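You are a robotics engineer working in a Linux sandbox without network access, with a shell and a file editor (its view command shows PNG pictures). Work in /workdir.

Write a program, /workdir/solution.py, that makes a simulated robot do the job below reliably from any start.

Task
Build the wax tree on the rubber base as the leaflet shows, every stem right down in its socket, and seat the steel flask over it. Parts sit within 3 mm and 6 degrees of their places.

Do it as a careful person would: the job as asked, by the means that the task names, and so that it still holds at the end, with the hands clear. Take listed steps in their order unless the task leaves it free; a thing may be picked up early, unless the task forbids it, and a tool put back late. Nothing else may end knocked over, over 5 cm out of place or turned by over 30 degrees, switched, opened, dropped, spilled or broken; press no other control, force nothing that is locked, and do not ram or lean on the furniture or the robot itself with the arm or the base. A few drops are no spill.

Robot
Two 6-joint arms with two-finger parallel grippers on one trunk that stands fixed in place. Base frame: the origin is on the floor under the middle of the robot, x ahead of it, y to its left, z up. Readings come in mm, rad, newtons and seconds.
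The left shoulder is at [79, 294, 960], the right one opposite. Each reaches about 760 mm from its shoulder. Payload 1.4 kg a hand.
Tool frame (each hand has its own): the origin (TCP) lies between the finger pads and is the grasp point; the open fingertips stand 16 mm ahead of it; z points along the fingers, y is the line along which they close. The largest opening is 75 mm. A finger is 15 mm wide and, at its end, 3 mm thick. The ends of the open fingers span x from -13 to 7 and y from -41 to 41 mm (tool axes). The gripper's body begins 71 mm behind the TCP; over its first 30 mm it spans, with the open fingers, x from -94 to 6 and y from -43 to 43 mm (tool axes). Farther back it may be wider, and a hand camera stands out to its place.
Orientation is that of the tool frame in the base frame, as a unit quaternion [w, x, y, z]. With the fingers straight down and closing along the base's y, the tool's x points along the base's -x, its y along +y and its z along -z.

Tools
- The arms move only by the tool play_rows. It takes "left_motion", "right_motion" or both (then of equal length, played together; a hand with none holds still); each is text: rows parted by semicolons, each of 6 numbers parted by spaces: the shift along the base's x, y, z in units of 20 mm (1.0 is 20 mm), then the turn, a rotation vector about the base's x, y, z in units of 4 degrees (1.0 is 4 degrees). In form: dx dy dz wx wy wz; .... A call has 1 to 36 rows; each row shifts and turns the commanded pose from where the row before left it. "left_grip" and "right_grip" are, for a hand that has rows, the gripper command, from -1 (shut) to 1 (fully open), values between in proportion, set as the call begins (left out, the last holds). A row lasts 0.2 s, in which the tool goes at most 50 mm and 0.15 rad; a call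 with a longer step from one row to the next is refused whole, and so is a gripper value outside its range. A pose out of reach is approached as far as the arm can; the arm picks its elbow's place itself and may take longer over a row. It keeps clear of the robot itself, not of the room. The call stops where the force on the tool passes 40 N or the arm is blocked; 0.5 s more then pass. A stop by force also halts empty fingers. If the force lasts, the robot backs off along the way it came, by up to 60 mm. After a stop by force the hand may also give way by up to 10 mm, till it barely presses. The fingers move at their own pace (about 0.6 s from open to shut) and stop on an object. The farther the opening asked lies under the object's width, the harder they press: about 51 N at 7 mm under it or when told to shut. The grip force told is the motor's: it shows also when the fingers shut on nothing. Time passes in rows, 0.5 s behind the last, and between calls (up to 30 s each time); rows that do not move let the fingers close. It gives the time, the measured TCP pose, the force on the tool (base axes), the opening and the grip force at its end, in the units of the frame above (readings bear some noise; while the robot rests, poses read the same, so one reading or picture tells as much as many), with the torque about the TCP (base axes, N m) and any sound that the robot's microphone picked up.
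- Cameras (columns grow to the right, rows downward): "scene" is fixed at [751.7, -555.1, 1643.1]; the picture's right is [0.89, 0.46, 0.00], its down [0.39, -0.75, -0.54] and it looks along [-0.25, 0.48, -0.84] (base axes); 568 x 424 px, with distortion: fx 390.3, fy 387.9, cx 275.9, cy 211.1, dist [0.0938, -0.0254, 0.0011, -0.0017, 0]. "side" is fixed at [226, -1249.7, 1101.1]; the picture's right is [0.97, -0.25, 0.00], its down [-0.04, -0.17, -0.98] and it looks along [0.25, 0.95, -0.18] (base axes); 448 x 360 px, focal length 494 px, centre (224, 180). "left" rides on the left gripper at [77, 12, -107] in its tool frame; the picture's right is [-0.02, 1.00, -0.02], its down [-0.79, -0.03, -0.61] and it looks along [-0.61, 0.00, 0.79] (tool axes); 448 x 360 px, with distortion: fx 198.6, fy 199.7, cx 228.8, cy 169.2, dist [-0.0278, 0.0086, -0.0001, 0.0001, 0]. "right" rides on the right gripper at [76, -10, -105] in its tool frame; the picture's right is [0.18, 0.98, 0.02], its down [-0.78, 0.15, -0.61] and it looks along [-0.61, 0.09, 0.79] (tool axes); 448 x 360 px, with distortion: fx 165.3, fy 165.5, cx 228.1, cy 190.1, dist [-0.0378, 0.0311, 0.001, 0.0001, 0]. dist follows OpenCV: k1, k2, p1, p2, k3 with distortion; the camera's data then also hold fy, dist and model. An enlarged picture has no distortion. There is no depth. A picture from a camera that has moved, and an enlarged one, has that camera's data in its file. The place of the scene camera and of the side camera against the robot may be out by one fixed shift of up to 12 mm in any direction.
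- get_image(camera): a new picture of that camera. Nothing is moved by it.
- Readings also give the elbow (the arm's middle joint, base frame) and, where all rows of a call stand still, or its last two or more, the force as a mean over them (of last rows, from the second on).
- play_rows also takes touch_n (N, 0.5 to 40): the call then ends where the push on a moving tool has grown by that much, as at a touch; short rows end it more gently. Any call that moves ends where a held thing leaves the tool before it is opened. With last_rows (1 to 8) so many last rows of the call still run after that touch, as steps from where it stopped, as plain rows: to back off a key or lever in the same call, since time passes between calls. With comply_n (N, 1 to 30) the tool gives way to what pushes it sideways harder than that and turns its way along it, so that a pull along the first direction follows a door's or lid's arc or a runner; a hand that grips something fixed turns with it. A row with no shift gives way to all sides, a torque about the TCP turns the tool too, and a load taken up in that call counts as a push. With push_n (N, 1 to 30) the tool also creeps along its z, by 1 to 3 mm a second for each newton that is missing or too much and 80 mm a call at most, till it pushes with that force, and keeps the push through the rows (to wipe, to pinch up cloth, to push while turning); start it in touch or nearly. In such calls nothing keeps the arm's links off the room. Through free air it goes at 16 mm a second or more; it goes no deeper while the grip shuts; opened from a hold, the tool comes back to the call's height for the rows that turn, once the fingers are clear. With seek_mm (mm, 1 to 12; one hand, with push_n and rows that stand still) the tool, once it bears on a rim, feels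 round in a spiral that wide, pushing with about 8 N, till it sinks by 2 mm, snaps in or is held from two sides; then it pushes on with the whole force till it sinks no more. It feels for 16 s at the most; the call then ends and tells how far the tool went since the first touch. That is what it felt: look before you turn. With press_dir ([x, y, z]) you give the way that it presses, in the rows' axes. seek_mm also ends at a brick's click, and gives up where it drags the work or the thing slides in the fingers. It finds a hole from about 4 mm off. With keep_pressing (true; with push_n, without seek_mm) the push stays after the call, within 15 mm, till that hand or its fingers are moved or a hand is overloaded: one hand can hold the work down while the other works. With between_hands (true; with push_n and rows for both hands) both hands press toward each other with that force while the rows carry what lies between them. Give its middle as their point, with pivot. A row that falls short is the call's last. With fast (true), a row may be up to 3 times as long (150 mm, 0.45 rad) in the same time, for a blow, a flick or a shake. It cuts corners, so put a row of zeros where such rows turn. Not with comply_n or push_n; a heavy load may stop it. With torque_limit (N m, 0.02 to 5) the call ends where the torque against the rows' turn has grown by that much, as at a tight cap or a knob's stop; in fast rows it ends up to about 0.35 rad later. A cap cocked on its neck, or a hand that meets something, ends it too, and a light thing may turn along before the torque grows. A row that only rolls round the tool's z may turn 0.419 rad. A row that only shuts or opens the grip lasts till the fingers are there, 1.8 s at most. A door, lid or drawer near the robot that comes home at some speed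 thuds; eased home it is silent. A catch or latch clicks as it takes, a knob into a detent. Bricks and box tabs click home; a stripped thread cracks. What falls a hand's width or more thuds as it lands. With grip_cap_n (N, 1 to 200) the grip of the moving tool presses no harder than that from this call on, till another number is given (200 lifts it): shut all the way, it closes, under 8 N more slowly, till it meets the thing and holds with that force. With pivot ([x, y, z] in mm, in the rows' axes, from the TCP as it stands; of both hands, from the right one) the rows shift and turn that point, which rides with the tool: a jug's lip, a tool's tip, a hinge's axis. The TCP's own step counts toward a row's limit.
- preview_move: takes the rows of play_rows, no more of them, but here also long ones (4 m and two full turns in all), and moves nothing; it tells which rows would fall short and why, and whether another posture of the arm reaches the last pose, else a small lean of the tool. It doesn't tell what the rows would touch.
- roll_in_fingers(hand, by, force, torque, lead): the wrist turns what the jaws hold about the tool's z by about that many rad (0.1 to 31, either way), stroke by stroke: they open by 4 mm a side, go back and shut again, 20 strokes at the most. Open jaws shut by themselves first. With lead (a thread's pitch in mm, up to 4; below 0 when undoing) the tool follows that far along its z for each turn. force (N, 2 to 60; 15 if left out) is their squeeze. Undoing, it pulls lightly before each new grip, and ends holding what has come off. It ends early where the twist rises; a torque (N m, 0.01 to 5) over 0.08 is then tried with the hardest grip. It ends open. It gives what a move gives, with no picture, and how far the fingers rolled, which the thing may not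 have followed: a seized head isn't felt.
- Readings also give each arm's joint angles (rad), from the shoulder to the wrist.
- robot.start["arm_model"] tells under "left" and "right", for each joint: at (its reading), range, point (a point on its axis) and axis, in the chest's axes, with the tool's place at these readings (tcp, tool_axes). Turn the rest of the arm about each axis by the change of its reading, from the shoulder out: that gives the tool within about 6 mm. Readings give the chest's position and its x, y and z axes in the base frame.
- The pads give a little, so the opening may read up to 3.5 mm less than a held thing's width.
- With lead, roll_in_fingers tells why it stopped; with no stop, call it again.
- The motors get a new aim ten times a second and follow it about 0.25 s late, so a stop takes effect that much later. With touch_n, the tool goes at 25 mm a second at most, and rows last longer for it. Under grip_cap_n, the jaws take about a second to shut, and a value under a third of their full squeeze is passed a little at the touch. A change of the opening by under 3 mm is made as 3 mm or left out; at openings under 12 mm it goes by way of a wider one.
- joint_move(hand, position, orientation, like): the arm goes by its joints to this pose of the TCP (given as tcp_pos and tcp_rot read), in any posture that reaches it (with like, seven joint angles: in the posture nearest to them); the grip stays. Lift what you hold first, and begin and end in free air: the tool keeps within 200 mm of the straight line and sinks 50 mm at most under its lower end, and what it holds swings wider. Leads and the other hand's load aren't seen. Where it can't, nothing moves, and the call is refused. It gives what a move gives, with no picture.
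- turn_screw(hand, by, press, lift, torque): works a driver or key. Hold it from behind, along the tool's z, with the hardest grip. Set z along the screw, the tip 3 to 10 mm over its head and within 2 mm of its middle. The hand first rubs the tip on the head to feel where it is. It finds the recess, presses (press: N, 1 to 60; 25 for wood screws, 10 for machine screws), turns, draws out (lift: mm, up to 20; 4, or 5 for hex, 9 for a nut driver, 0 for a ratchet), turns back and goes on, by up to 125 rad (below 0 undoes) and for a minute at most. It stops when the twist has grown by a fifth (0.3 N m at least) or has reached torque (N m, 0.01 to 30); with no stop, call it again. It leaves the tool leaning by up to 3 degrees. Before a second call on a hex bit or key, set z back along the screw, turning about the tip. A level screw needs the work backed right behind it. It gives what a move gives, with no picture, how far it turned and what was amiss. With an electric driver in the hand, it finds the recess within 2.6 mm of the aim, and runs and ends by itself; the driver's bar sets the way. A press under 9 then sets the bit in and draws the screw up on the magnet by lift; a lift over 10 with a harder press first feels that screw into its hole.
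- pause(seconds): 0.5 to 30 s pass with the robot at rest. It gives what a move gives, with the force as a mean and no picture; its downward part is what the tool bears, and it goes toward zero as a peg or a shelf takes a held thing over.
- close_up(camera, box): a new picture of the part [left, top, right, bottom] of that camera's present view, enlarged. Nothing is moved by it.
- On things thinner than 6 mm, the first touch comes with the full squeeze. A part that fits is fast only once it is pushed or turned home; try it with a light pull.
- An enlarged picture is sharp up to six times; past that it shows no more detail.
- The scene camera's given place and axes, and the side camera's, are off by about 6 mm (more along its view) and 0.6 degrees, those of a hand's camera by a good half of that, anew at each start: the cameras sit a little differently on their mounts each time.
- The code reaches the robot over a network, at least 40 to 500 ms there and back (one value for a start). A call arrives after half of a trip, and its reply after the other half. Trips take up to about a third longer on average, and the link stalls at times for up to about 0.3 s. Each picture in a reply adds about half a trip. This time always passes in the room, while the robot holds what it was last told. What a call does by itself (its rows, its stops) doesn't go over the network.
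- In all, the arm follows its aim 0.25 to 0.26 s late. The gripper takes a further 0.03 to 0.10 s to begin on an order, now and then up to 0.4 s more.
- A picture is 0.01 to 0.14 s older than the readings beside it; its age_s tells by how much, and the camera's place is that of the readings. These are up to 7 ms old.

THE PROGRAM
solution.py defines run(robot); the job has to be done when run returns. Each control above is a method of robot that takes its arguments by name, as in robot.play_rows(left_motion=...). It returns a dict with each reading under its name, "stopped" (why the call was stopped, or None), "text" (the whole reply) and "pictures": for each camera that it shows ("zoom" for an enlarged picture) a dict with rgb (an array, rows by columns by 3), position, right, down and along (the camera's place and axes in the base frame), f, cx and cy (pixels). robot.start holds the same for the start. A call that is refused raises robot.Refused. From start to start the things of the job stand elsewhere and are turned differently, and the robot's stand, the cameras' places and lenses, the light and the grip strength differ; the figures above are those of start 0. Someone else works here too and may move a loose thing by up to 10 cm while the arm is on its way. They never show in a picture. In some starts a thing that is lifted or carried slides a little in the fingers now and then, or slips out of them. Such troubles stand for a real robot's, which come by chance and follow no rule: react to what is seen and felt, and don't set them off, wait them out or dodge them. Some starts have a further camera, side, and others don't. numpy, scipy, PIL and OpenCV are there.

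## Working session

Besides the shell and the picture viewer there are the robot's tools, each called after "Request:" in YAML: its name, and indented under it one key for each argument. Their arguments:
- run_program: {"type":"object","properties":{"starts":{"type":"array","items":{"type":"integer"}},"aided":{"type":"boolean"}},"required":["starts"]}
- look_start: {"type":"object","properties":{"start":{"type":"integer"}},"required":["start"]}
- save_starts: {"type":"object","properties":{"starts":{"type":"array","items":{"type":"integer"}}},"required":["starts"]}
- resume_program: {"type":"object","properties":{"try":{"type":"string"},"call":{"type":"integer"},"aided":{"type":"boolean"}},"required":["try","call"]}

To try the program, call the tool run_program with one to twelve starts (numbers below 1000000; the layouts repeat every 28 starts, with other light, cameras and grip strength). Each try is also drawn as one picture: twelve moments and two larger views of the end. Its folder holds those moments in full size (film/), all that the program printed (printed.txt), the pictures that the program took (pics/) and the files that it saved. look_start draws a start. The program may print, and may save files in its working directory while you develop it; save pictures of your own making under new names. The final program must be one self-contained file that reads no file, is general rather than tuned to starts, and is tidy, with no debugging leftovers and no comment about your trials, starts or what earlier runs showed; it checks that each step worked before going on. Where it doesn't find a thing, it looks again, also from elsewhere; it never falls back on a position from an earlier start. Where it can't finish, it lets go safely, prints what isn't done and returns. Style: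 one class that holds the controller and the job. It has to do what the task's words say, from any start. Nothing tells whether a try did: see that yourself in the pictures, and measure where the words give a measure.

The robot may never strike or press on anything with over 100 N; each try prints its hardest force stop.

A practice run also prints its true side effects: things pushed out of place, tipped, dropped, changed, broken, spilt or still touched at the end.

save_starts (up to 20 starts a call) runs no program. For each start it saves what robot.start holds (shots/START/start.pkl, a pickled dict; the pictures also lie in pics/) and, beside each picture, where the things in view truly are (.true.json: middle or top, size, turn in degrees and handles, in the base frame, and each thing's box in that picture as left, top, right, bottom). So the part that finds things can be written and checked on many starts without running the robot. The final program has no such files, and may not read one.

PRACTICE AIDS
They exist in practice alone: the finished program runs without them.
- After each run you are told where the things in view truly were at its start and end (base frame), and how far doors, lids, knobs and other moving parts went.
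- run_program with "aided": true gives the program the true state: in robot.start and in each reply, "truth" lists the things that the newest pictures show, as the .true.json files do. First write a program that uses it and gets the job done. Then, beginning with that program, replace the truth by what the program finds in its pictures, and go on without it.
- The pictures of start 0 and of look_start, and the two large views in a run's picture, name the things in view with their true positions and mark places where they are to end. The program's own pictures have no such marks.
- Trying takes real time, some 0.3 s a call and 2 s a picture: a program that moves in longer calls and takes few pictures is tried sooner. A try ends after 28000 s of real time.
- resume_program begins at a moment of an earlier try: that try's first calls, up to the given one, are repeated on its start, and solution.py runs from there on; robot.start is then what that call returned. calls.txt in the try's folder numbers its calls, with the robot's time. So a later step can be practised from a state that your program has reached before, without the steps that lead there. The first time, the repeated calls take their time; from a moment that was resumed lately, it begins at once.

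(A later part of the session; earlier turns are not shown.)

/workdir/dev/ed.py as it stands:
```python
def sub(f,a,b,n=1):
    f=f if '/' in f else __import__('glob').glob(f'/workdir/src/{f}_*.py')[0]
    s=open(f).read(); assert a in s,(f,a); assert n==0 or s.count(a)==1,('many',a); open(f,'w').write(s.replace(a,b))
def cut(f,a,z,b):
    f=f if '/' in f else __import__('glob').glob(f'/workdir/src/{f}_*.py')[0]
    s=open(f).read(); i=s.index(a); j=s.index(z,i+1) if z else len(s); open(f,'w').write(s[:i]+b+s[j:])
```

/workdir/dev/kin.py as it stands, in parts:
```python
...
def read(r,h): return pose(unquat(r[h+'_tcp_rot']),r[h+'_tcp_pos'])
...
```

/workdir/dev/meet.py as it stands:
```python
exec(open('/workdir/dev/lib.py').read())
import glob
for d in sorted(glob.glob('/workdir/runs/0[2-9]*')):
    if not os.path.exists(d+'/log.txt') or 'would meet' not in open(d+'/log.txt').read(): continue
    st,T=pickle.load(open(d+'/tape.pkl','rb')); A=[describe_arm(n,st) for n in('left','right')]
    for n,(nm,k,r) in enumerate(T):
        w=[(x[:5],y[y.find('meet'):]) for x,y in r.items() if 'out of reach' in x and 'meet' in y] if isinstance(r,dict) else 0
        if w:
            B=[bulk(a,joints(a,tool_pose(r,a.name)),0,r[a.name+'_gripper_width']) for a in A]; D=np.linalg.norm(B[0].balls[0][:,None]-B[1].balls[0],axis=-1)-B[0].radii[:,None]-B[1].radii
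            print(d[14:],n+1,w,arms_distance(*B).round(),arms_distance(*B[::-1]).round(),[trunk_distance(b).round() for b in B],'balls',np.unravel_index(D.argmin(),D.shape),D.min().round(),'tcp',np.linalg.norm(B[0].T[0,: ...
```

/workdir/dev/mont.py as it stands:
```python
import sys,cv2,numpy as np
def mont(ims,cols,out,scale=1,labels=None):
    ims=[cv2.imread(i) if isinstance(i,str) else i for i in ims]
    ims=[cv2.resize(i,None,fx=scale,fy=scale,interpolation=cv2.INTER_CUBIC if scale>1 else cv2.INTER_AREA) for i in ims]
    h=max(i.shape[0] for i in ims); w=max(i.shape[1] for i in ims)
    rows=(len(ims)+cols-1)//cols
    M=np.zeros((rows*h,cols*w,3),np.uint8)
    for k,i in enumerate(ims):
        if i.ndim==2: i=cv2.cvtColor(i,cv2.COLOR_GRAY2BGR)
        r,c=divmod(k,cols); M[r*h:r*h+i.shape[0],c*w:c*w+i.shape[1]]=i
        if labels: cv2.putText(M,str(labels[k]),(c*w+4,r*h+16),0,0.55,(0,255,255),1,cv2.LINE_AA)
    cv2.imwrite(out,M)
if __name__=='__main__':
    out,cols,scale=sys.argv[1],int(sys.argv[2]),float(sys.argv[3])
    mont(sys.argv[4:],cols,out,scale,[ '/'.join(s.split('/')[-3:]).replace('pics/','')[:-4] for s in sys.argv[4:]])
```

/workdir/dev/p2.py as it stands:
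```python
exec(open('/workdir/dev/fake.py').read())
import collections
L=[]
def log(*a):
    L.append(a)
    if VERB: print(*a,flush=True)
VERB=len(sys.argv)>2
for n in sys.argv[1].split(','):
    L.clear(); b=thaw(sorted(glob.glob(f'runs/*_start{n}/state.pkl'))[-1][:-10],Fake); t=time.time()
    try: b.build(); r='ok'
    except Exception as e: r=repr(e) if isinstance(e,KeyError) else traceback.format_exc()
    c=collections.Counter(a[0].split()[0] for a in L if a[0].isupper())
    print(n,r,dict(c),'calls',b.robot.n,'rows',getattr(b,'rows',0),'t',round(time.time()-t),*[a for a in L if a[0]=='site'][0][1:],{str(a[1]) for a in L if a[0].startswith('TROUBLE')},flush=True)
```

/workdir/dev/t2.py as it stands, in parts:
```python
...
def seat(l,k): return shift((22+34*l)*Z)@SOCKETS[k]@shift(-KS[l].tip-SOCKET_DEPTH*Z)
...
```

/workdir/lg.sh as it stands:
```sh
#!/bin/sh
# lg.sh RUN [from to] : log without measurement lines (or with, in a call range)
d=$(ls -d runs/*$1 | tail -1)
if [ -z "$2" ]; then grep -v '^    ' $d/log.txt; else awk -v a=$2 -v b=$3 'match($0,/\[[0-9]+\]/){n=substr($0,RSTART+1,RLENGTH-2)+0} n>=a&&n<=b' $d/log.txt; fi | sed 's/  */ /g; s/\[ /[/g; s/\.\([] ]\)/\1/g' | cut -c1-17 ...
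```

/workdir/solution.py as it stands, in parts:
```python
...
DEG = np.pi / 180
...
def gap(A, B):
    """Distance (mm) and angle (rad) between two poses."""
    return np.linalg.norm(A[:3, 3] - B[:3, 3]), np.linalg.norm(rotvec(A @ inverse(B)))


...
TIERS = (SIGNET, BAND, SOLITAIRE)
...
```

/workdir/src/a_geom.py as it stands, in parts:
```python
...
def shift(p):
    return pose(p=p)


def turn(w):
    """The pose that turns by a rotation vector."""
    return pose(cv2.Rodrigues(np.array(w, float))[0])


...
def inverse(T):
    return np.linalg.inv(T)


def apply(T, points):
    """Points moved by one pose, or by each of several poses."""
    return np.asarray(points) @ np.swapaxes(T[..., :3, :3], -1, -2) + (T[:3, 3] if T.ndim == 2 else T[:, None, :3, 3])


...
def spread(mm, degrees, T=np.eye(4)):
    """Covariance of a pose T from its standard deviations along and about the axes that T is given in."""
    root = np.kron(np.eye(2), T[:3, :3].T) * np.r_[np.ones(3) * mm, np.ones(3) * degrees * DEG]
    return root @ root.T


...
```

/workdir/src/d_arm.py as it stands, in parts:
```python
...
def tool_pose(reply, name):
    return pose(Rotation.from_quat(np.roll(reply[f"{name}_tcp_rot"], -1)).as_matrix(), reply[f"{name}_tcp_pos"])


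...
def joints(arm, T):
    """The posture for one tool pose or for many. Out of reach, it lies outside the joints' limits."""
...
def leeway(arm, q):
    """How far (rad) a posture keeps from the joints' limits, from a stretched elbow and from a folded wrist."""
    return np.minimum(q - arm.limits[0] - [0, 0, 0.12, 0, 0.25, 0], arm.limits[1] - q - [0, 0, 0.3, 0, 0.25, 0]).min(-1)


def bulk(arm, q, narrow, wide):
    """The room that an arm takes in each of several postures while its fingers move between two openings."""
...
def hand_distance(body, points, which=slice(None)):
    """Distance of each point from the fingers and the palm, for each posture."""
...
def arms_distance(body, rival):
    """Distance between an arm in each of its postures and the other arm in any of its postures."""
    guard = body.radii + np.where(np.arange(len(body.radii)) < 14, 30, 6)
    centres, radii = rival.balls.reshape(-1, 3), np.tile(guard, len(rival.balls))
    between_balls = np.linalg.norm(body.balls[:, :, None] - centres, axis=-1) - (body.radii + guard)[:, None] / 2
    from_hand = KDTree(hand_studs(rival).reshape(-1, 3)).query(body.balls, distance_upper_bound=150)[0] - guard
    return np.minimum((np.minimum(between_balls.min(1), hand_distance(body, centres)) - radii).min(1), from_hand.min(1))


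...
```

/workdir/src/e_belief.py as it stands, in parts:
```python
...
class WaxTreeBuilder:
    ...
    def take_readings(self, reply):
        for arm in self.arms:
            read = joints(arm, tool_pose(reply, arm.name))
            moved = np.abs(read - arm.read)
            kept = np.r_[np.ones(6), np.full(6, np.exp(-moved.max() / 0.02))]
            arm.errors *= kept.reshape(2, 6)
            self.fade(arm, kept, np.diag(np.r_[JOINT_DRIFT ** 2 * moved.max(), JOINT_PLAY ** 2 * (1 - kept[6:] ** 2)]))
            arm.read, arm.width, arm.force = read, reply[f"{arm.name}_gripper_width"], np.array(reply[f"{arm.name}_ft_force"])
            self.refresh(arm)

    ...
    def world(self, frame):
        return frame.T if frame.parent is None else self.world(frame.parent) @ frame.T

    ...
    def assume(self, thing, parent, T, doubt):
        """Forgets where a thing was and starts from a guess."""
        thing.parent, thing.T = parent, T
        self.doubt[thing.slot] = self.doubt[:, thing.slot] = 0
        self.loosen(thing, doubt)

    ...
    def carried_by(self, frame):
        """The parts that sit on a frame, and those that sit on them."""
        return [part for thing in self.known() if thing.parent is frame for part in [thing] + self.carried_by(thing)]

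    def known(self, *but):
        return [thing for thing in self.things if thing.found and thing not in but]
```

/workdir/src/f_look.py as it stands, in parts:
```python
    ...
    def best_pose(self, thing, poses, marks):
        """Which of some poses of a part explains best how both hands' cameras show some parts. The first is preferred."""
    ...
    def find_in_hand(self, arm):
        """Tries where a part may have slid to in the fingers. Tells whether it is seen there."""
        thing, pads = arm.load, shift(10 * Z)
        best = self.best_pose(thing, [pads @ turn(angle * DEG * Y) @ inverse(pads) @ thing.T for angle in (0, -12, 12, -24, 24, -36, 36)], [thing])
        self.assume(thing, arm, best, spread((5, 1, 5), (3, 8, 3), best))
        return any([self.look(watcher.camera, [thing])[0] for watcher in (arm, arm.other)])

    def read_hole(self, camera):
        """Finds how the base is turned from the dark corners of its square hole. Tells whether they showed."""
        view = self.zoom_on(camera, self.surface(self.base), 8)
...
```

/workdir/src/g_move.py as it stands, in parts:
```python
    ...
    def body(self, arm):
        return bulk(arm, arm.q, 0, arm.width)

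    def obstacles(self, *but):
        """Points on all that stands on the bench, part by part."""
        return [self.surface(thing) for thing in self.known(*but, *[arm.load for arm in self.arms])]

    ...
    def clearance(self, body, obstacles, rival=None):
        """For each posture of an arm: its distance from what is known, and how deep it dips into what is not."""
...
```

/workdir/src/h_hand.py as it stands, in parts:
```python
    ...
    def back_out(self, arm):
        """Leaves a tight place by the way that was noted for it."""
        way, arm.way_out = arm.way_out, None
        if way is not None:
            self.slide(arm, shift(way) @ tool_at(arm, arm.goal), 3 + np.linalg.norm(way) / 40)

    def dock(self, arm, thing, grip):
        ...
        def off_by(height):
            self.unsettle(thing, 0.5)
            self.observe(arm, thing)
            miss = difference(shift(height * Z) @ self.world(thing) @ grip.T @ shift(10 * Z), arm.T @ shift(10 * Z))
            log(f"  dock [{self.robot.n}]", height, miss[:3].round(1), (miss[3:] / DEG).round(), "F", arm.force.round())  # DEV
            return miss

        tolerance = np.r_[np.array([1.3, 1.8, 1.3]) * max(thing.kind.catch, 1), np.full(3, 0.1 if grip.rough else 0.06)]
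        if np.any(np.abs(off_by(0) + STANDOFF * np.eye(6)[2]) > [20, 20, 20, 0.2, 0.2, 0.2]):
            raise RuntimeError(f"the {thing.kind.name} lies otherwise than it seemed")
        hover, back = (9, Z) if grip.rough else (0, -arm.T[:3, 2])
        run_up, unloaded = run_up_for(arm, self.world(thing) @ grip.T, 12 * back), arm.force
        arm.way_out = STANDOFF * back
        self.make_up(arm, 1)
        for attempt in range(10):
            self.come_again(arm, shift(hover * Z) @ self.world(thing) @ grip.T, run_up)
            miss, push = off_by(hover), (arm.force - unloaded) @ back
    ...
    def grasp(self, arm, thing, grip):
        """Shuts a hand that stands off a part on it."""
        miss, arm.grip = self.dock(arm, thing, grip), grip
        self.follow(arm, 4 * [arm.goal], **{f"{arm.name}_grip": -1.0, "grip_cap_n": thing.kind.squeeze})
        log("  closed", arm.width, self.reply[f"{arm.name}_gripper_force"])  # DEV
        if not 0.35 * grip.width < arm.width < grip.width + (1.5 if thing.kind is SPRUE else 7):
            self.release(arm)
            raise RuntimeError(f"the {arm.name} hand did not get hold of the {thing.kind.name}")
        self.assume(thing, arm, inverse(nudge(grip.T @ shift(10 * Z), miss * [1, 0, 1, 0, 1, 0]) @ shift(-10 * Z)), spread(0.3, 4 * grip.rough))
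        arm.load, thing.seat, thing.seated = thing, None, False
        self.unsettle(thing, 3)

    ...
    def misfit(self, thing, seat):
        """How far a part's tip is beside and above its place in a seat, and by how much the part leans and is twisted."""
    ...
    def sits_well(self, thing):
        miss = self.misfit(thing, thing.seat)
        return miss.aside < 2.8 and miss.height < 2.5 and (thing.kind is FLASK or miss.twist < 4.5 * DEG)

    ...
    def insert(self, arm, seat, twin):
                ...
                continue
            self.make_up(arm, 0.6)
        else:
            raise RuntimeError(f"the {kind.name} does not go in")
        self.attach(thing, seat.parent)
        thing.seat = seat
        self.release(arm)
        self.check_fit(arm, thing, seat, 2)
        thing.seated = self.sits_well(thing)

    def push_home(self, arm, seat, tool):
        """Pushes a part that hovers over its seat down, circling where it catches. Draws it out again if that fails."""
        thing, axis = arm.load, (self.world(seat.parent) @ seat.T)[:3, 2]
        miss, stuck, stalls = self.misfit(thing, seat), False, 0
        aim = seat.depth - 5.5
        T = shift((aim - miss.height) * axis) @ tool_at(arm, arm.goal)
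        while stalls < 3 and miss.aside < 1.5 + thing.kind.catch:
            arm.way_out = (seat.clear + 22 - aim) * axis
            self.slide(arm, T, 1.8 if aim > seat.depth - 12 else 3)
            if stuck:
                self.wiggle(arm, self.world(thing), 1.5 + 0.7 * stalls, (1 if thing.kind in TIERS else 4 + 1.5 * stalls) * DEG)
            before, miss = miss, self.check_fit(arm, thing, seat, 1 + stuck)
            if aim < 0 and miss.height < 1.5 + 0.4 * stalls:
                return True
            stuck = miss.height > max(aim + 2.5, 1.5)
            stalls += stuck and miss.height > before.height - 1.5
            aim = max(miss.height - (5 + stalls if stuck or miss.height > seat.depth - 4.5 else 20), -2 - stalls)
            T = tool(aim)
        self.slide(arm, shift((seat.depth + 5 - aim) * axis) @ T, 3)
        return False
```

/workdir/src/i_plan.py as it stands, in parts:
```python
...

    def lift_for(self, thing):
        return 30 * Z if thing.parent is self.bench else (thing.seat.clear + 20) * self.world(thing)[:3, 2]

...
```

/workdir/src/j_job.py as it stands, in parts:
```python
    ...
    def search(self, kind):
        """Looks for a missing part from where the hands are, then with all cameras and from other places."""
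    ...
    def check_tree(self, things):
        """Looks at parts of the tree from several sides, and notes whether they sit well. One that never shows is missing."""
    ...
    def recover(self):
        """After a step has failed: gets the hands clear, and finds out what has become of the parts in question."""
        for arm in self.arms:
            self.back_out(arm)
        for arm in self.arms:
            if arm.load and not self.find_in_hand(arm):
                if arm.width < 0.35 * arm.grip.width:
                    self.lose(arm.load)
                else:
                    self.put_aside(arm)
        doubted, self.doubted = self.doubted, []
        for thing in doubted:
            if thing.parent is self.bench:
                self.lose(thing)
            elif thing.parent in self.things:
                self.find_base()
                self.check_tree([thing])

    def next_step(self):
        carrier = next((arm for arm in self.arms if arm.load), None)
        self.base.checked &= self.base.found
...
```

```bash
cd /workdir; export OMP_NUM_THREADS=1 OPENBLAS_NUM_THREADS=1; python3 dev/meet.py; cat dev/lib.py; grep -h "would meet\|out of reach" runs/02[5-9]*/log.txt | cut -c1-330 | head -20
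```

```text
029_start10 409 [('right', "meet the robot's body; short by 40.0 mm and 0.0 rad)")] [369.] [329.] [array([183.]), array([-27.])] balls (np.int64(18), np.int64(16)) 378.0 tcp 501.0
029_start14 603 [('left ', 'meet the other arm; short by 3.0 mm and 0.017 rad)')] [20.] [32.] [array([73.]), array([179.])] balls (np.int64(16), np.int64(9)) 53.0 tcp 248.0
029_start6 1275 [('left ', 'meet the other arm; short by 17.0 mm and 0.035 rad)')] [11.] [10.] [array([82.]), array([146.])] balls (np.int64(17), np.int64(13)) 75.0 tcp 235.0
029_start6 1343 [('left ', 'meet the other arm; short by 4.0 mm and 0.017 rad)')] [25.] [23.] [array([87.]), array([146.])] balls (np.int64(17), np.int64(16)) 76.0 tcp 229.0
029_start6 1345 [('right', 'meet the other arm; short by 4.0 mm and 0.0 rad)')] [27.] [26.] [array([87.]), array([148.])] balls (np.int64(17), np.int64(16)) 79.0 tcp 231.0
029_start6 1360 [('left ', 'meet the other arm; short by 5.0 mm and 0.017 rad)')] [28.] [28.] [array([85.]), array([147.])] balls (np.int64(17), np.int64(16)) 83.0 tcp 233.0
import sys,pickle,time,os; sys.path.insert(0,'/workdir/dev')
from mont import mont
for f in('a_geom','b_kinds','c_vision','d_arm'): exec(compile(open(f'/workdir/src/{f}.py').read(),f,'exec'))
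np.set_printoptions(precision=2,suppress=True,linewidth=200)
def mkview(p):
    return Record(image=cv2.GaussianBlur(p['rgb'].astype(np.float32),(0,0),.7),rgb=p['rgb'],f=p['f'],centre=np.array([p['cx'],p['cy']])-.5,size=np.array(p['rgb'].shape[1::-1]),tints={},fields={},T=camera_pose(p))
def draw(view,fits,k=2,crop=True):
    im=cv2.resize((255*(view.rgb[...,::-1]/255)**.75).astype(np.uint8),None,fx=k,fy=k,interpolation=cv2.INTER_CUBIC); U=[]
    for f in fits:
        if f is None: continue
        uv=pixels(view,apply(f.T,f.edge.local)); U.append(uv)
        for p,g,o in zip(uv,f.good,f.edge.outline): cv2.circle(im,tuple(np.round((p+.5)*k-.5).astype(int).tolist()),1,((0,255,255) if o else (255,255,0)) if g else (255,0,255),-1)
    if crop and U:
        U=np.vstack(U)*k; c=(U.min(0)+U.max(0))/2; r=(U.max(0)-U.min(0)).max()/2+12
        im=cv2.resize(cv2.getRectSubPix(im,(int(2*r),)*2,tuple(map(float,c))),(300,300),interpolation=cv2.INTER_AREA)
    return im
[409] !! ["right hand out of reach, approached as far as the arm can: row 1 (row 1: the arm would meet the robot's body; short by 40.0 mm and 0.0 rad)", "right joints allow a turn about the tool's z of: [0.698, 0.0]"]
TROUBLE [410] the right arm was stopped: row 1 (row 1: the arm would meet the robot's body; short by 40.0 mm and 0.0 rad)
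[736] !! ['left hand out of reach, approached as far as the arm can: row 11 (row 11: joint 4 at its end (1 is at the shoulder); short by 16.0 mm and 0.07 rad)', "left joints allow a turn about the tool's z of: [0.0, -1.222]"]
[1153] !! ['left hand out of reach, approached as far as the arm can: row 34 (row 34: joint 4 at its end (1 is at the shoulder); short by 5.0 mm and 0.035 rad)', "left joints allow a turn about the tool's z of: [1.396, -2.094]"]
[1184] !! ['left hand out of reach, approached as far as the arm can: row 9 (row 9: joint 4 at its end (1 is at the shoulder); short by 9.0 mm and 0.0 rad)', "left joints allow a turn about the tool's z of: [0.0, -0.698]"]
[1190] !! ['left hand out of reach, approached as far as the arm can: row 2 (row 2: joint 4 at its end (1 is at the shoulder); short by 5.0 mm and 0.017 rad)', "left joints allow a turn about the tool's z of: [0.0, -0.698]"]
[1196] !! ['left hand out of reach, approached as far as the arm can: row 2 (row 2: joint 4 at its end (1 is at the shoulder); short by 7.0 mm and 0.017 rad)', "left joints allow a turn about the tool's z of: [0.0, -0.698]"]
[1202] !! ['left hand out of reach, approached as far as the arm can: row 2 (row 2: joint 4 at its end (1 is at the shoulder); short by 7.0 mm and 0.0 rad)', "left joints allow a turn about the tool's z of: [0.0, -0.698]"]
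[603] !! ['left hand out of reach, approached as far as the arm can: row 35 (row 35: the arm would meet the other arm; short by 3.0 mm and 0.017 rad)', "left joints allow a turn about the tool's z of: [0.698, 0.0]"]
TROUBLE [604] the left arm was stopped: row 35 (row 35: the arm would meet the other arm; short by 3.0 mm and 0.017 rad)
[1275] !! ['left hand out of reach, approached as far as the arm can: row 10 (row 10: the arm would meet the other arm; short by 17.0 mm and 0.035 rad)', "left joints allow a turn about the tool's z of: [0.175, -1.745]", 'the right forearm leant on something, up to 7 N', 'stops so far: 1, the hardest at 108 N']
[1343] !! ['left hand out of reach, approached as far as the arm can: row 13 (row 13: the arm would meet the other arm; short by 4.0 mm and 0.017 rad)', "left joints allow a turn about the tool's z of: [0.0, -1.745]", 'stops so far: 1, the hardest at 108 N']
[1345] !! ['right hand out of reach, approached as far as the arm can: row 3 (row 3: the arm would meet the other arm; short by 4.0 mm and 0.0 rad)', "right joints allow a turn about the tool's z of: [1.571, 0.0]", 'stops so far: 1, the hardest at 108 N']
[1360] !! ['left hand out of reach, approached as far as the arm can: row 8 (row 8: the arm would meet the other arm; short by 5.0 mm and 0.017 rad)', "left joints allow a turn about the tool's z of: [0.524, -1.92]", 'stops so far: 1, the hardest at 108 N']
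```

View /workdir/start0/pics/000_scene.png

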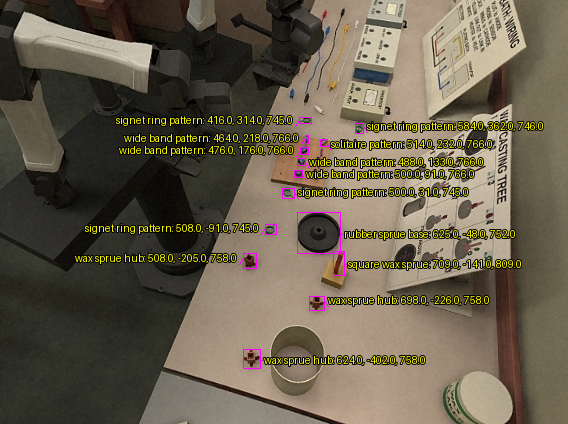

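```bash
cd /workdir; export OMP_NUM_THREADS=1 OPENBLAS_NUM_THREADS=1; cat >> dev/meet.py <<'E'
            for i in (0,1):
                h=hand_distance(B[i],B[1-i].balls[0])[0]-B[1-i].radii; print('   hand',i,'ball',h.argmin(),h.min().round(),apply(inverse(B[i].T[0]),B[1-i].balls[0][h.argmin()]).round(), 'q',joints(A[i],tool_pose(r,A[i].name)), B[i].T[0,:3,3])
E
python3 dev/meet.py; ./lg.sh 029_start6 1235 1280 | grep -v '^ \[' | head -40
```

```text
029_start10 409 [('right', "meet the robot's body; short by 40.0 mm and 0.0 rad)")] [369.] [329.] [array([183.]), array([-27.])] balls (np.int64(18), np.int64(16)) 378.0 tcp 501.0
   hand 0 ball 16 435.0 [415. 267.   0.] q [-0.1  -0.65  1.07  0.67 -0.46 -1.64] [603.7 129.4 839.3]
   hand 1 ball 1 359.0 [-492.   58.  152.] q [ 0.36 -1.22  2.62 -0.06  0.78 -1.17] [ 200.9 -152.   739.7]
029_start14 603 [('left ', 'meet the other arm; short by 3.0 mm and 0.017 rad)')] [20.] [32.] [array([73.]), array([179.])] balls (np.int64(16), np.int64(9)) 53.0 tcp 248.0
   hand 0 ball 10 97.0 [ -97.  173. -131.] q [-1.1  -0.95  0.89  1.67  0.42  1.28] [338.  -12.5 979.7]
   hand 1 ball 17 158.0 [-292.  105. -164.] q [ 0.24 -0.91  1.79 -0.49  0.84 -0.94] [551.7 -77.8 872.2]
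029_start6 1275 [('left ', 'meet the other arm; short by 17.0 mm and 0.035 rad)')] [11.] [10.] [array([82.]), array([146.])] balls (np.int64(17), np.int64(13)) 75.0 tcp 235.0
   hand 0 ball 16 39.0 [-108.  -44.    3.] q [-0.29 -1.48  1.49  1.48  0.03 -0.25] [320.3 215.  978.5]
   hand 1 ball 17 167.0 [-126.   90. -293.] q [ 0.91 -0.41  0.59  0.8  -0.3   0.4 ] [461.1 158.7 798.4]
029_start6 1343 [('left ', 'meet the other arm; short by 4.0 mm and 0.017 rad)')] [25.] [23.] [array([87.]), array([146.])] balls (np.int64(17), np.int64(16)) 76.0 tcp 229.0
   hand 0 ball 16 32.0 [-80. -65.  -0.] q [-0.22 -1.37  1.35  1.55  0.02 -0.26] [343.1 227.5 981.4]
   hand 1 ball 17 157.0 [-153.   93. -274.] q [ 0.91 -0.41  0.6   0.8  -0.3   0.4 ] [461.1 158.5 798.2]
029_start6 1345 [('right', 'meet the other arm; short by 4.0 mm and 0.0 rad)')] [27.] [26.] [array([87.]), array([148.])] balls (np.int64(17), np.int64(16)) 79.0 tcp 231.0
   hand 0 ball 16 36.0 [-82. -67.   1.] q [-0.22 -1.37  1.35  1.55  0.01 -0.27] [343.4 227.5 981.5]
   hand 1 ball 17 159.0 [-152.   95. -277.] q [ 0.9  -0.41  0.59  0.8  -0.3   0.39] [463.5 155.4 797.3]
029_start6 1360 [('left ', 'meet the other arm; short by 5.0 mm and 0.017 rad)')] [28.] [28.] [array([85.]), array([147.])] balls (np.int64(17), np.int64(16)) 83.0 tcp 233.0
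   hand 0 ball 16 39.0 [-89. -59.   8.] q [-0.23 -1.43  1.41  1.48  0.03 -0.12] [345.2 232.9 981.9]
   hand 1 ball 17 165.0 [-149.   96. -284.] q [ 0.9  -0.41  0.6   0.8  -0.3   0.39] [462.2 155.4 796. ]
 dock [1236] 0 [-0.8 -1.9 1.1] [0 1 0] F [-1 0 0]
 dock [1239] 0 [-0.6 0.7 -1 ] [0 0 0] F [-0 -2 1]
[1240] !! ["left joints allow a turn about the tool's z of: [0.698, -3.491]", 'heard: thud', 'stops so far: 1, the hardest at 108 N', 'stopped in row 1 (left hand): the f
TROUBLE [1241] the left arm was stopped: stopped in row 1 (left hand): the force on the tool passed its limit at 108 N (the readings are from after the stop); the command
 ck [1241]
costs [14 13] [14 13]
PICK solitaire [418 314 760] left 6.7 [0.6 -0 -0.8 -0 -0 15 ] pitch 50
 turn 0.0 0 0.0 0.0
TROUBLE [1248] the solitaire is not where it was
 ck [1248]
costs [17] [17 25]
PICK solitaire [489 191 759] right 6.7 [-0.6 0 -0.8 3 0 21 ] pitch 50
 turn 0.0 0 0.0 0.0
TROUBLE [1256] the solitaire is not where it was
 ck [1256]
SEARCH solitaire
[1275] !! ['left hand out of reach, approached as far as the arm can: row 10 (row 10: the arm would meet the other arm; short by 17.0 mm and 0.035 rad)', "left joints all
```

```bash
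cd /workdir; grep -h -B6 "lies otherwise" runs/029*/log.txt | cut -c1-150 | head -70; ./lg.sh 029_start8 | grep -B7 -A3 "left the tool" | cut -c1-140 | head -60
```

```text
  ck [999]
costs [5.] [ 5. 24.]
PICK wide band [381.  69. 812.] left 7.9 [-0. -0. -1. -0. -0. 15.] pitch 48
      [1003] left wide b q0.77 n88 m12 [ 0.5  0.8  1.6 -4.9  0.2 -0.7]
      [1004] right wide b q1.00 n92 m3* [ -3.4  -0.5  -2.6   8.7   2.5 -11.1]
  dock [1004] 0 [  2.7  -4.5 -34.8] [ -4.   2. -12.] F [ 0. -1.  1.]
TROUBLE [1004] the wide band lies otherwise than it seemed
 dock [258] 9 [-1.2 -1.5 0 ] [0 -0 0] F [-1 -0 -0]
 dock [261] 0 [-1.2 -2.4 -1.8] [0 -0 1] F [-1 -0 3]
 closed 2.0 18.3
 in hand [-1.3 -1.4 -1.9 2.2 -0.5 12.6]
 ck [265]
 direct inf passing 13.7
PASS 5.4 55 [479 131 943] 10.8 [-0.2 0 -1 5 0 14 ]
[269] !! ["left joints allow a turn about the tool's z of: [2.443, -1.745]", 'heard: thud', 'stopped in row 34 (left hand): the held thing l
TROUBLE [270] the left arm was stopped: stopped in row 34 (left hand): the held thing left the tool; the commanded pose is now the measured 
 ck [270]
 turn 0.0 0 0.0 0.0
costs [20 18 19] [19 18 19 19]
--
 dock [682] 0 [-1.1 -5 -37.5] [1 -1 0] F [-4 2 -0]
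 dock [685] 0 [0.5 0.4 -0.8] [0 0 -0] F [-4 2 0]
 closed 7.8 20.2
 in hand [-1.6 0.4 -2.1 0 -1.5 -2.6]
 ck [689]
 direct 4.9 passing inf
INSERT wide band left [0.43 0.4 0.81]
[691] !! ["left joints allow a turn about the tool's z of: [2.618, -1.396]", 'heard: thud', 'stopped in row 9 (left hand): the held thing le
TROUBLE [692] the left arm was stopped: stopped in row 9 (left hand): the held thing left the tool; the commanded pose is now the measured o
 ck [692]
 turn 0.27 0 0.27 0.19
costs [8 5 6] [6 5 7 14]
```

```bash
cd /workdir; ./lg.sh 029_start14 | grep -A14 "INSERT" | grep "INSERT\|fit" | cut -c1-90 | head -130
```

```text
INSERT sprue right [0 -0 1]
 fit [170] [-0.8 5.3 35.9] [0.8 0.6 0.5] F [1 0 0] lag [5.4 -0.4 1 ]
 fit [173] [-0 0.5 17.8] [0.2 0.1 -0.2] F [-0 -1 0] lag [0.3 -0.1 0.5]
 fit [176] [-0.3 0.4 9.9] [0.3 0 -0.5] F [-1 -0 2] lag [0.4 -0.5 1.3]
 fit [179] [-0.2 0.1 -0.2] [0.1 -0.1 0.2] F [-2 0 4] lag [-1.1 -0.3 -1.4]
 fit [184] [-0.1 -0.1 0.1] [-0.1 -0 0.7] F [1 0 -1] lag [1.7 -0.4 2.2]
INSERT hub right [-0 -0 1]
 fit [202] [-4.8 -0.5 124.7] [-0.6 0.6 0.1] F [1 -0 1] lag [3.9 -0.6 -0.9]
 fit [205] [-0.1 0.4 106.4] [-0 0 -0.3] F [0 -0 -0] lag [0.2 -0.1 0.6]
 fit [208] [-0.3 0.1 99.8] [0 0 -0.2] F [1 -0 0] lag [0.5 -0.3 0 ]
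 fit [211] [-0.3 -0.1 78.4] [0.1 0.3 0.1] F [-0 1 2] lag [1.2 -0.4 0.7]
 fit [214] [-0.1 -0.3 57.8] [-0.9 -0.1 -0.7] F [-0 -0 1] lag [0.1 -1.1 1 ]
 fit [217] [-0.4 -0.2 36.9] [0.2 0.2 -0.5] F [-0 0 1] lag [0.9 -0.3 0.6]
 fit [220] [-0.1 -0.1 17.5] [-0.1 0.3 -0.1] F [-0 -0 1] lag [-0.4 -0.4 -0.5]
 fit [223] [0.7 -0.2 0.9] [0.1 -0.5 -0.4] F [-2 -1 4] lag [-2.3 -0.1 -1.9]
 fit [228] [0.5 -0.2 1 ] [-0.4 -0.4 0.1] F [2 0 -0] lag [1.3 0.7 -0.7]
INSERT signet ring left [0.41 0.4 0.82]
 fit [279] [1.4 2.7 35.5] [1.1 1 0.1] F [0 -0 1] lag [0.4 -3 -4.3]
 fit [282] [-0.5 -1.8 9.4] [-0 0 0.4] F [-0 1 1] lag [-0.7 1.4 1.1]
 fit [285] [-0.7 -0.5 9.8] [0.1 -0.1 0 ] F [2 0 -0] lag [-0.9 0.5 0.6]
 fit [288] [-0.8 -0.6 9.3] [0 -0 0.1] F [2 -0 0] lag [-0.9 0.6 1 ]
 fit [291] [0.1 -0 9.5] [-0 -0.1 0 ] F [0 0 1] lag [0 0.1 0.7]
 fit [294] [-0.1 -0 2.4] [0 0.2 0.4] F [-0 1 0] lag [0.7 0 1 ]
 fit [297] [-0.6 -0.1 0.5] [-0.9 0.1 -2.3] F [-0 1 2] lag [-0.9 0.2 -2.3]
 fit [302] [0.1 -0.1 0.8] [-0.3 -5.4 -0.1] F [-0 0 -1] lag [1.9 0.1 5.3]
INSERT signet ring right [-0.4 -0.41 0.82]
 fit [345] [-2.7 2.6 32.4] [-0 0.6 -0.2] F [-0 0 1] lag [2 2.3 -1.7]
 fit [348] [1.8 0.1 9 ] [0.5 -0.2 -0.9] F [-1 -1 -0] lag [-1.8 -0.6 1.2]
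 fit [351] [0.3 -0.2 10 ] [-0.1 0.1 0.1] F [-1 -1 1] lag [-0.5 -0.3 0.2]
 fit [354] [-0.7 0 2.8] [0.4 -0.1 0.2] F [-2 -2 0] lag [0.3 0.2 0.4]
 fit [357] [-0.6 -0 0.5] [0.3 -0 0 ] F [-2 -2 3] lag [0.3 -0 -2.1]
 fit [362] [0.3 0.1 0.9] [0.5 -5.6 -0.7] F [1 1 -0] lag [1.4 -0.1 -0.1]
INSERT signet ring right [0.4 -0.41 0.82]
 fit [420] [-4.6 0.6 26.3] [-0.4 1.4 0.1] F [0 0 1] lag [3.3 -0.1 3.6]
 fit [423] [-0.6 0.4 10.9] [-0.2 0.9 0 ] F [0 -1 1] lag [-0.3 0.4 -0.4]
 fit [426] [-0.6 0.7 4.3] [0.2 2.1 2.2] F [0 -1 1] lag [0.4 0.6 -1.5]
 fit [429] [0.2 0.2 1 ] [-0.7 -0.8 -2.1] F [2 -0 1] lag [-0.4 1 -2.1]
 fit [434] [-0.7 -0 0.9] [-1.1 6 -0 ] F [-1 0 -2] lag [1.8 0.4 -0.5]
INSERT signet ring right [-0.39 0.41 0.82]
 fit [481] [10.1 5.3 24.7] [0.2 -0.9 -0.4] F [0 1 1] lag [-8.2 4.5 6.6]
 fit [484] [1.3 -0.9 10.1] [0.3 0.2 0 ] F [1 2 0] lag [-1.5 -1 0.5]
 fit [487] [0.2 -0.2 8.8] [-0.1 -0.8 -0.9] F [1 4 0] lag [0.2 -0.4 1.5]
 fit [490] [-0.4 0.6 2.8] [0.7 -0.5 1 ] F [1 3 -0] lag [0.8 -0.3 1.4]
 fit [493] [0.1 -0.3 0.7] [-1.4 -1.1 -0.4] F [0 3 1] lag [0.5 -0.1 -2.3]
 fit [498] [-0.5 -0.1 0.6] [-0.4 5.7 -0.4] F [0 -1 -1] lag [1.5 -0 -0.2]
INSERT hub left [0.01 0 1 ]
 fit [520] [1.6 0.2 97 ] [-0.9 -0 1.4] F [-0 0 1] lag [-2.2 0.9 -3.4]
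 fit [523] [2.7 0.5 73.3] [0.2 -0.1 0.1] F [-0 -1 1] lag [0.1 1.8 -0.7]
 fit [526] [0.5 -0.2 72.3] [0.1 -0.2 0 ] F [-1 1 0] lag [0.3 0.3 0.6]
 fit [529] [0.2 -0.1 65.7] [0.3 -0.4 -0.2] F [0 0 1] lag [0.1 -0.1 0.4]
 fit [532] [-0 -0 45.7] [0.3 0.4 -0.2] F [0 0 1] lag [-0.1 -1.1 -0.1]
 fit [535] [-0.1 0.3 25.7] [-0.2 0.2 -0.2] F [1 -0 1] lag [0.5 -0.7 -0.6]
 fit [538] [-0.2 0.4 5.3] [0.1 0 0.2] F [0 0 1] lag [0.8 -0.6 -0.2]
 fit [541] [-0.2 -0.1 -1 ] [-0.6 -0 -0.2] F [-0 1 2] lag [-1 0 -0.7]
 fit [546] [-0.1 -0.2 -0.9] [-0.2 0.1 -0.2] F [1 -0 0] lag [0.9 -0.6 0.9]
INSERT wide band left [0.43 0.39 0.81]
 fit [568] [-2.2 3.5 29.3] [-0.1 1 -0.4] F [-0 0 -0] lag [-2.7 -1.5 1.3]
 fit [571] [-2 -2.5 11.1] [-0.5 -0 0.2] F [3 -1 -1] lag [-2.2 3.3 0 ]
 fit [574] [-0.4 -2.5 9.4] [-0.6 -0.4 0.4] F [2 -1 0] lag [-0.6 2.3 1 ]
 fit [577] [-0.1 -0 9.6] [-0 -0.2 0 ] F [1 0 1] lag [-0 0 0.5]
 fit [580] [0.3 -0.4 0.8] [-0.2 -0.2 -0.3] F [1 0 -0] lag [0.1 0.2 2.1]
 fit [583] [0.7 -0.2 0.6] [0.1 -0.4 -0.6] F [2 -1 1] lag [0.3 0.1 -2.3]
 fit [588] [-0.1 -1.2 1.2] [-3.7 -4.3 -0.3] F [-0 0 -1] lag [0.8 0.2 2.9]
INSERT wide band left [-0.42 -0.39 0.82]
INSERT wide band left [-0.42 -0.39 0.82]
 fit [611] [-5.9 3.4 28.6] [0.5 1.1 -0 ] F [0 -0 1] lag [-5.3 -1.9 3.3]
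 fit [614] [0.4 0.8 10.5] [0.1 -1.3 0.4] F [-0 0 1] lag [-0.4 -0.2 0.3]
 fit [617] [-0.6 -0.2 10 ] [-0.7 1.7 -0.2] F [0 -0 2] lag [-0 -0.2 0.3]
 fit [620] [-0.2 -0 2.3] [-0.9 1.2 -0.2] F [-0 -1 1] lag [-0 -0.4 0.4]
 fit [623] [0.5 -0.4 0.5] [-1.5 -3.3 -0.5] F [-2 3 2] lag [1.9 1.2 -2.1]
 fit [628] [0.5 0.3 0.7] [0.1 -6.1 0.6] F [1 1 -2] lag [-0.8 -2.5 6.5]
INSERT wide band left [-0.38 0.41 0.83]
 fit [646] [2.1 -0.6 32 ] [0.4 -0.8 0.7] F [-0 0 1] lag [2.3 0.2 -2 ]
 fit [649] [2.1 -0.7 9.9] [0.4 -0.3 -0.9] F [-0 1 0] lag [2 0.5 -0.1]
 fit [652] [-0.4 -0.4 9.7] [0 0.1 -0.3] F [-0 1 -0] lag [-0.4 -0 -0 ]
 fit [655] [0.5 -0.2 3.1] [-0 0.2 -0.2] F [-2 1 0] lag [0.5 -0.7 -0.5]
 fit [658] [-0.2 -0.2 0.6] [0.1 2.6 -0.2] F [-2 3 2] lag [-2.2 0.4 -1.7]
 fit [663] [1.4 -0.3 0.4] [-0.3 2 0.4] F [1 -2 1] lag [3.1 -1.5 2.6]
INSERT wide band left [0.4 -0.42 0.82]
 fit [684] [-1.7 -0 31.4] [-3.3 -0.1 4.7] F [1 -0 0] lag [-0.6 1.4 -2 ]
 fit [687] [0.2 -0.9 6 ] [2.3 0.4 -2 ] F [2 -2 0] lag [2.2 -2 4.5]
 fit [690] [-0.3 -0.5 8.7] [0.5 0.3 -0.4] F [3 -3 -0] lag [1.1 -0.7 1 ]
 fit [693] [0 -0.3 1.9] [1.2 0.5 -1.3] F [2 -2 -0] lag [1.4 -0.7 1.9]
 fit [696] [0.4 -0.2 0.9] [0.9 -1.4 -0.8] F [2 -1 0] lag [-2 -0.4 -1.8]
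 fit [701] [-0.3 0 1.1] [1.3 5.4 0.3] F [-0 1 -1] lag [3.3 1.6 6.4]
INSERT hub left [0.02 0.02 1 ]
 fit [726] [-1.4 -0.6 61.2] [2.8 0.4 1.2] F [0 0 1] lag [-2 -0.7 -1.2]
 fit [729] [2 -1.1 40.2] [-0.2 0.2 -0.7] F [-0 0 0] lag [1.2 0.4 -2.3]
 fit [732] [0.6 -0.7 39.3] [-0 0.1 -0.2] F [1 0 0] lag [0.4 0.5 -0.6]
 fit [735] [0.3 -0.1 30.6] [0.1 -0.3 -0.2] F [0 1 0] lag [0.6 -0.2 0.1]
INSERT hub left [-0.01 -0.01 1 ]
 fit [755] [-0.3 -0.1 60.5] [-0.4 0.1 -0.6] F [0 -0 1] lag [-0.1 -0.9 -2.1]
 fit [758] [-0.5 0.6 38 ] [0.1 0 0.2] F [0 0 0] lag [0.4 -0.3 0.7]
 fit [761] [0.2 0.1 31.9] [0.4 0.2 -0 ] F [0 0 1] lag [0.5 0.6 0.1]
 fit [764] [0 -0.4 11.4] [0.4 0.3 -0.1] F [-1 -1 1] lag [0.4 0.8 0.2]
 fit [767] [-0.7 0.1 -1 ] [0.3 0.6 -0.2] F [0 0 2] lag [-0.8 0.1 -0.7]
 fit [772] [-0.2 0.1 -0.5] [0.1 0.1 -0.5] F [1 -1 -0] lag [2.9 0.4 2.5]
INSERT solitaire left [0.43 0.38 0.82]
 fit [794] [2.9 0.4 34.9] [-0.9 -1.9 -0 ] F [-2 2 -1] lag [-2.9 0.3 -2.3]
 fit [797] [-0.8 -1.1 10.2] [-0.2 -0.3 -0.1] F [-0 0 1] lag [0.8 -0.8 -0.5]
 fit [800] [0.7 0.9 8.8] [0.3 -0.4 -0.3] F [1 0 1] lag [-0.1 0.8 1.5]
 fit [803] [1 -0.5 9.2] [0.2 0.2 -0.3] F [0 0 -0] lag [-0.3 -0.4 1.4]
 fit [806] [0.4 -1.2 11.4] [-0.1 -0.1 0.1] F [-1 0 2] lag [-0.8 -1.1 -0.9]
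 fit [809] [-0.6 -0.3 9 ] [-0 -0.1 0 ] F [-1 1 1] lag [1.1 -0.1 0.5]
 fit [812] [-0.1 0.1 3.6] [-0 -0.1 -0.2] F [-0 0 1] lag [1 0.5 -0.1]
 fit [815] [0.1 -0.2 1.2] [-0.2 -0.1 -0.3] F [1 0 3] lag [-0.2 -0.4 -2 ]
 fit [820] [-0.2 -0 1.3] [0 5.5 -0 ] F [-1 -0 -1] lag [1.2 0.8 5.2]
INSERT solitaire left [-0.42 -0.39 0.82]
 fit [842] [-2.7 4.1 30.9] [0.1 -0.1 0.4] F [-0 -1 2] lag [-2 -2.6 -0.4]
 fit [845] [-0.9 0 7.5] [-0.1 1 0.6] F [-2 1 1] lag [-0.2 -0.8 2.9]
 fit [848] [-1.1 -0.3 10.9] [0.1 -0.4 1.8] F [-0 0 1] lag [-0.7 0.3 -0.5]
 fit [851] [-1.1 -0.1 9.6] [0.3 0.2 0.7] F [-1 0 0] lag [-0.5 0.4 0.5]
 fit [854] [0.3 0.8 10 ] [0 -0.2 0.1] F [-1 1 0] lag [0.1 -0.6 -0 ]
 fit [857] [0.2 0.1 3.7] [-0.1 -1.1 0.4] F [-0 0 0] lag [1 -0 -0.8]
 fit [860] [0.1 -0.2 0.6] [-1.1 -1 -0.6] F [0 -1 2] lag [-0.1 0.7 -1.5]
 fit [865] [0.5 0.3 0.7] [-1.2 -6 1 ] F [1 -0 -0] lag [-1.6 -1.9 5.1]
INSERT solitaire left [-0.38 0.41 0.83]
 fit [884] [-9.8 -0.2 34.4] [0.7 1.5 1.9] F [-0 0 0] lag [6.6 -1 -3.1]
 fit [887] [-2.5 1.3 9.7] [0.1 0.2 -0.2] F [-1 2 0] lag [2.4 1 0.5]
 fit [890] [0.2 -0.3 9.4] [-0.2 0.1 -0.2] F [-1 2 0] lag [-0.2 -0.3 0.6]
 fit [893] [0.2 0.2 3.1] [-0.2 0.1 -0.1] F [-1 2 0] lag [-0.5 -0.4 0.3]
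 fit [896] [1.8 0.3 -1 ] [0 -0.9 0.1] F [-1 2 1] lag [-2.9 1 -0.5]
 fit [901] [0.1 0.2 0 ] [-0.3 -5.8 1.5] F [1 -2 1] lag [1.8 -1.5 2.2]
INSERT solitaire right [0.4 -0.44 0.81]
 fit [926] [-1.4 -3.9 30.8] [0.4 -0.4 -1.3] F [2 3 1] lag [0.3 -3 -1.9]
 fit [929] [1 0.9 10.5] [-0.1 0.2 -0.1] F [0 -1 0] lag [-1 1.1 0.5]
 fit [932] [-0.9 -0.4 10.1] [-1.2 -2.1 -1.5] F [-1 -0 -0] lag [0.5 0.3 -1.1]
 fit [935] [0.2 0.4 10.3] [1.2 0.1 1.4] F [-0 -1 0] lag [-0.4 -0.2 0.2]
 fit [938] [0.3 0.1 2.4] [1.4 -0.4 1.3] F [0 0 -0] lag [-0.1 -0.5 -0.1]
 fit [941] [0 0.1 0.8] [0.7 1.6 0.3] F [-2 -3 -1] lag [-0.6 1 -2.3]
```

```bash
cd /workdir; export OMP_NUM_THREADS=1 OPENBLAS_NUM_THREADS=1; python3 - <<'E'
exec(open('/workdir/dev/ed.py').read())
sub('d',"np.arange(len(body.radii)) < 14, 30, 6)","np.arange(len(body.radii)) < 17, 38, 6)")
cut('f',"        thing, pads = arm.load, shift(10 * Z)","        self.assume(thing, arm, best",'''        thing, pads = arm.load, shift(10 * Z)
        poses = [pads @ turn(angle * DEG * Y) @ inverse(pads) @ thing.T for angle in (0, -12, 12, -24, 24, -36, 36)]
        if thing.kind in TIERS:
            pivot = pads if arm.grip.rough else shift(thing.T[:3, 3])
            poses += [pivot @ turn(angle * DEG * thing.T[:3, 1]) @ inverse(pivot) @ thing.T for angle in range(15, 360, 15)]
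        best = self.best_pose(thing, poses, [thing])
''')
sub('h',"spread(0.3, 4 * grip.rough))","spread(0.3, grip.rough * np.array([4, 10, 4])))")
sub('h',"> [20, 20, 20, 0.2, 0.2, 0.2]):",'''> [20, 20, 20, 0.3, 0.3, 0.3]) or not self.has_room(arm, thing, grip):''')
sub('i',"    def lift_for(self, thing):",'''    def has_room(self, arm, thing, grip):
        q = joints(arm, self.world(thing) @ grip.T)
        return leeway(arm, q) > -0.05 and self.clearance(bulk(arm, q, grip.width, grip.width + grip.opening), self.obstacles(thing))[0][0] > -0.5

    def lift_for(self, thing):''')
sub('h',"miss.twist < 4.5 * DEG)","miss.twist < (3 + self.failures) * DEG)")
sub('h','''        thing.seated = self.sits_well(thing)

    def push_home''','''        thing.seated = self.sits_well(thing)
        if not thing.seated:
            raise RuntimeError(f"the {kind.name} sits badly")

    def push_home''')
sub('h','''        thing, axis = arm.load, (self.world(seat.parent) @ seat.T)[:3, 2]
        miss, stuck, stalls = self.misfit(thing, seat), False, 0
''','''        thing, place = arm.load, self.world(seat)
        axis, miss, stuck, stalls = place[:3, 2], self.misfit(thing, seat), False, 0
''')
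sub('h',"while stalls < 3 and miss.aside < 1.5 + thing.kind.catch:","while stalls < 3 and max(miss.aside, gap(place, self.world(seat))[0] - 1) < 1.5 + thing.kind.catch:")
sub('h',"Draws it out again if that fails.","Draws it out again if that fails or the seat gives way.")
sub('j',"thing.seated = self.sits_well(thing)","thing.seated = self.sits_well(thing) or bool(self.carried_by(thing))")
sub('j','''                self.check_tree([thing])
''','''                self.check_tree([thing])
        for kind in {thing.kind for thing in known if not thing.found}:
            self.search(kind)
''')
sub('j','''        for arm in self.arms:
            self.back_out(arm)
''','''        known = self.known()
        for arm in self.arms:
            self.back_out(arm)
''')
E
cat dev/stats.py; (python3 dev/p2.py 0,1,3,6,10,12 > v/p2a.txt 2>&1 &) ; (python3 dev/p2.py 14,17,18,21,24,25 > v/p2b.txt 2>&1 &)
```

```text
import json,glob,pickle,numpy as np
def things(s):
    out={}
    for f in glob.glob(f'/workdir/shots/{s}/pics/*.true.json'):
        for t in json.load(open(f))['things']:
            out[(t['name'],tuple(t['centre']))]=t
    return list(out.values())
if __name__=='__main__':
  for s in list(range(30)):
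    T=things(s); d=pickle.load(open(f'shots/{s}/start.pkl','rb'))
    def dd(c): return int(np.hypot(c[0]-60,c[1]-300)),int(np.hypot(c[0]-60,c[1]+300))
    o=f'{s:2d} '
    for n in ['rubber','square','wax sprue hub','signet','steel']:
        L=[t for t in T if t['name'].startswith(n)]
        if n in('rubber','square','steel'): o+=n[:3]+' '+' '.join(f"{[int(x) for x in t['centre']]}{dd(t['centre'])}" for t in L)+' '
        else: o+=n[:3]+str(sorted(min(dd(t['centre'])) for t in L))+' '
    L=[min(dd(t['centre'])) for t in T if t['name'][:4] in('wide','soli')]
    o+=f'rack {len(L)} {min(L)}-{max(L)} '+('side' if 'side' in d['pictures'] else '')
    print(o.replace(', ',','))
  print(set((t['name'],tuple(t['size'])) for s in range(40) for t in things(s)))
  for s in range(0,40):
    d=pickle.load(open(f'shots/{s}/start.pkl','rb'));P=d['pictures']
    print(s,P['scene']['position'].astype(int),int(P['scene']['f']),*[(P[h]['position']-d[h+'_tcp_pos']).astype(int).tolist()+[int(P[h]['f'])] for h in('left','right')], (P['side']['position'].astype(int).tolist(),int(P['side']['f'])) if 'side' in P else '',P['scene'].get('model'),P['left'].get('model')) if s<14 else None
  print([s for s in range(40) if 'side' not in pickle.load(open(f'shots/{s}/start.pkl','rb'))['pictures']])
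  print(set((c,p.get('model'),p['rgb'].shape) for s in range(40) for c,p in pickle.load(open(f'shots/{s}/start.pkl','rb'))['pictures'].items()))
```

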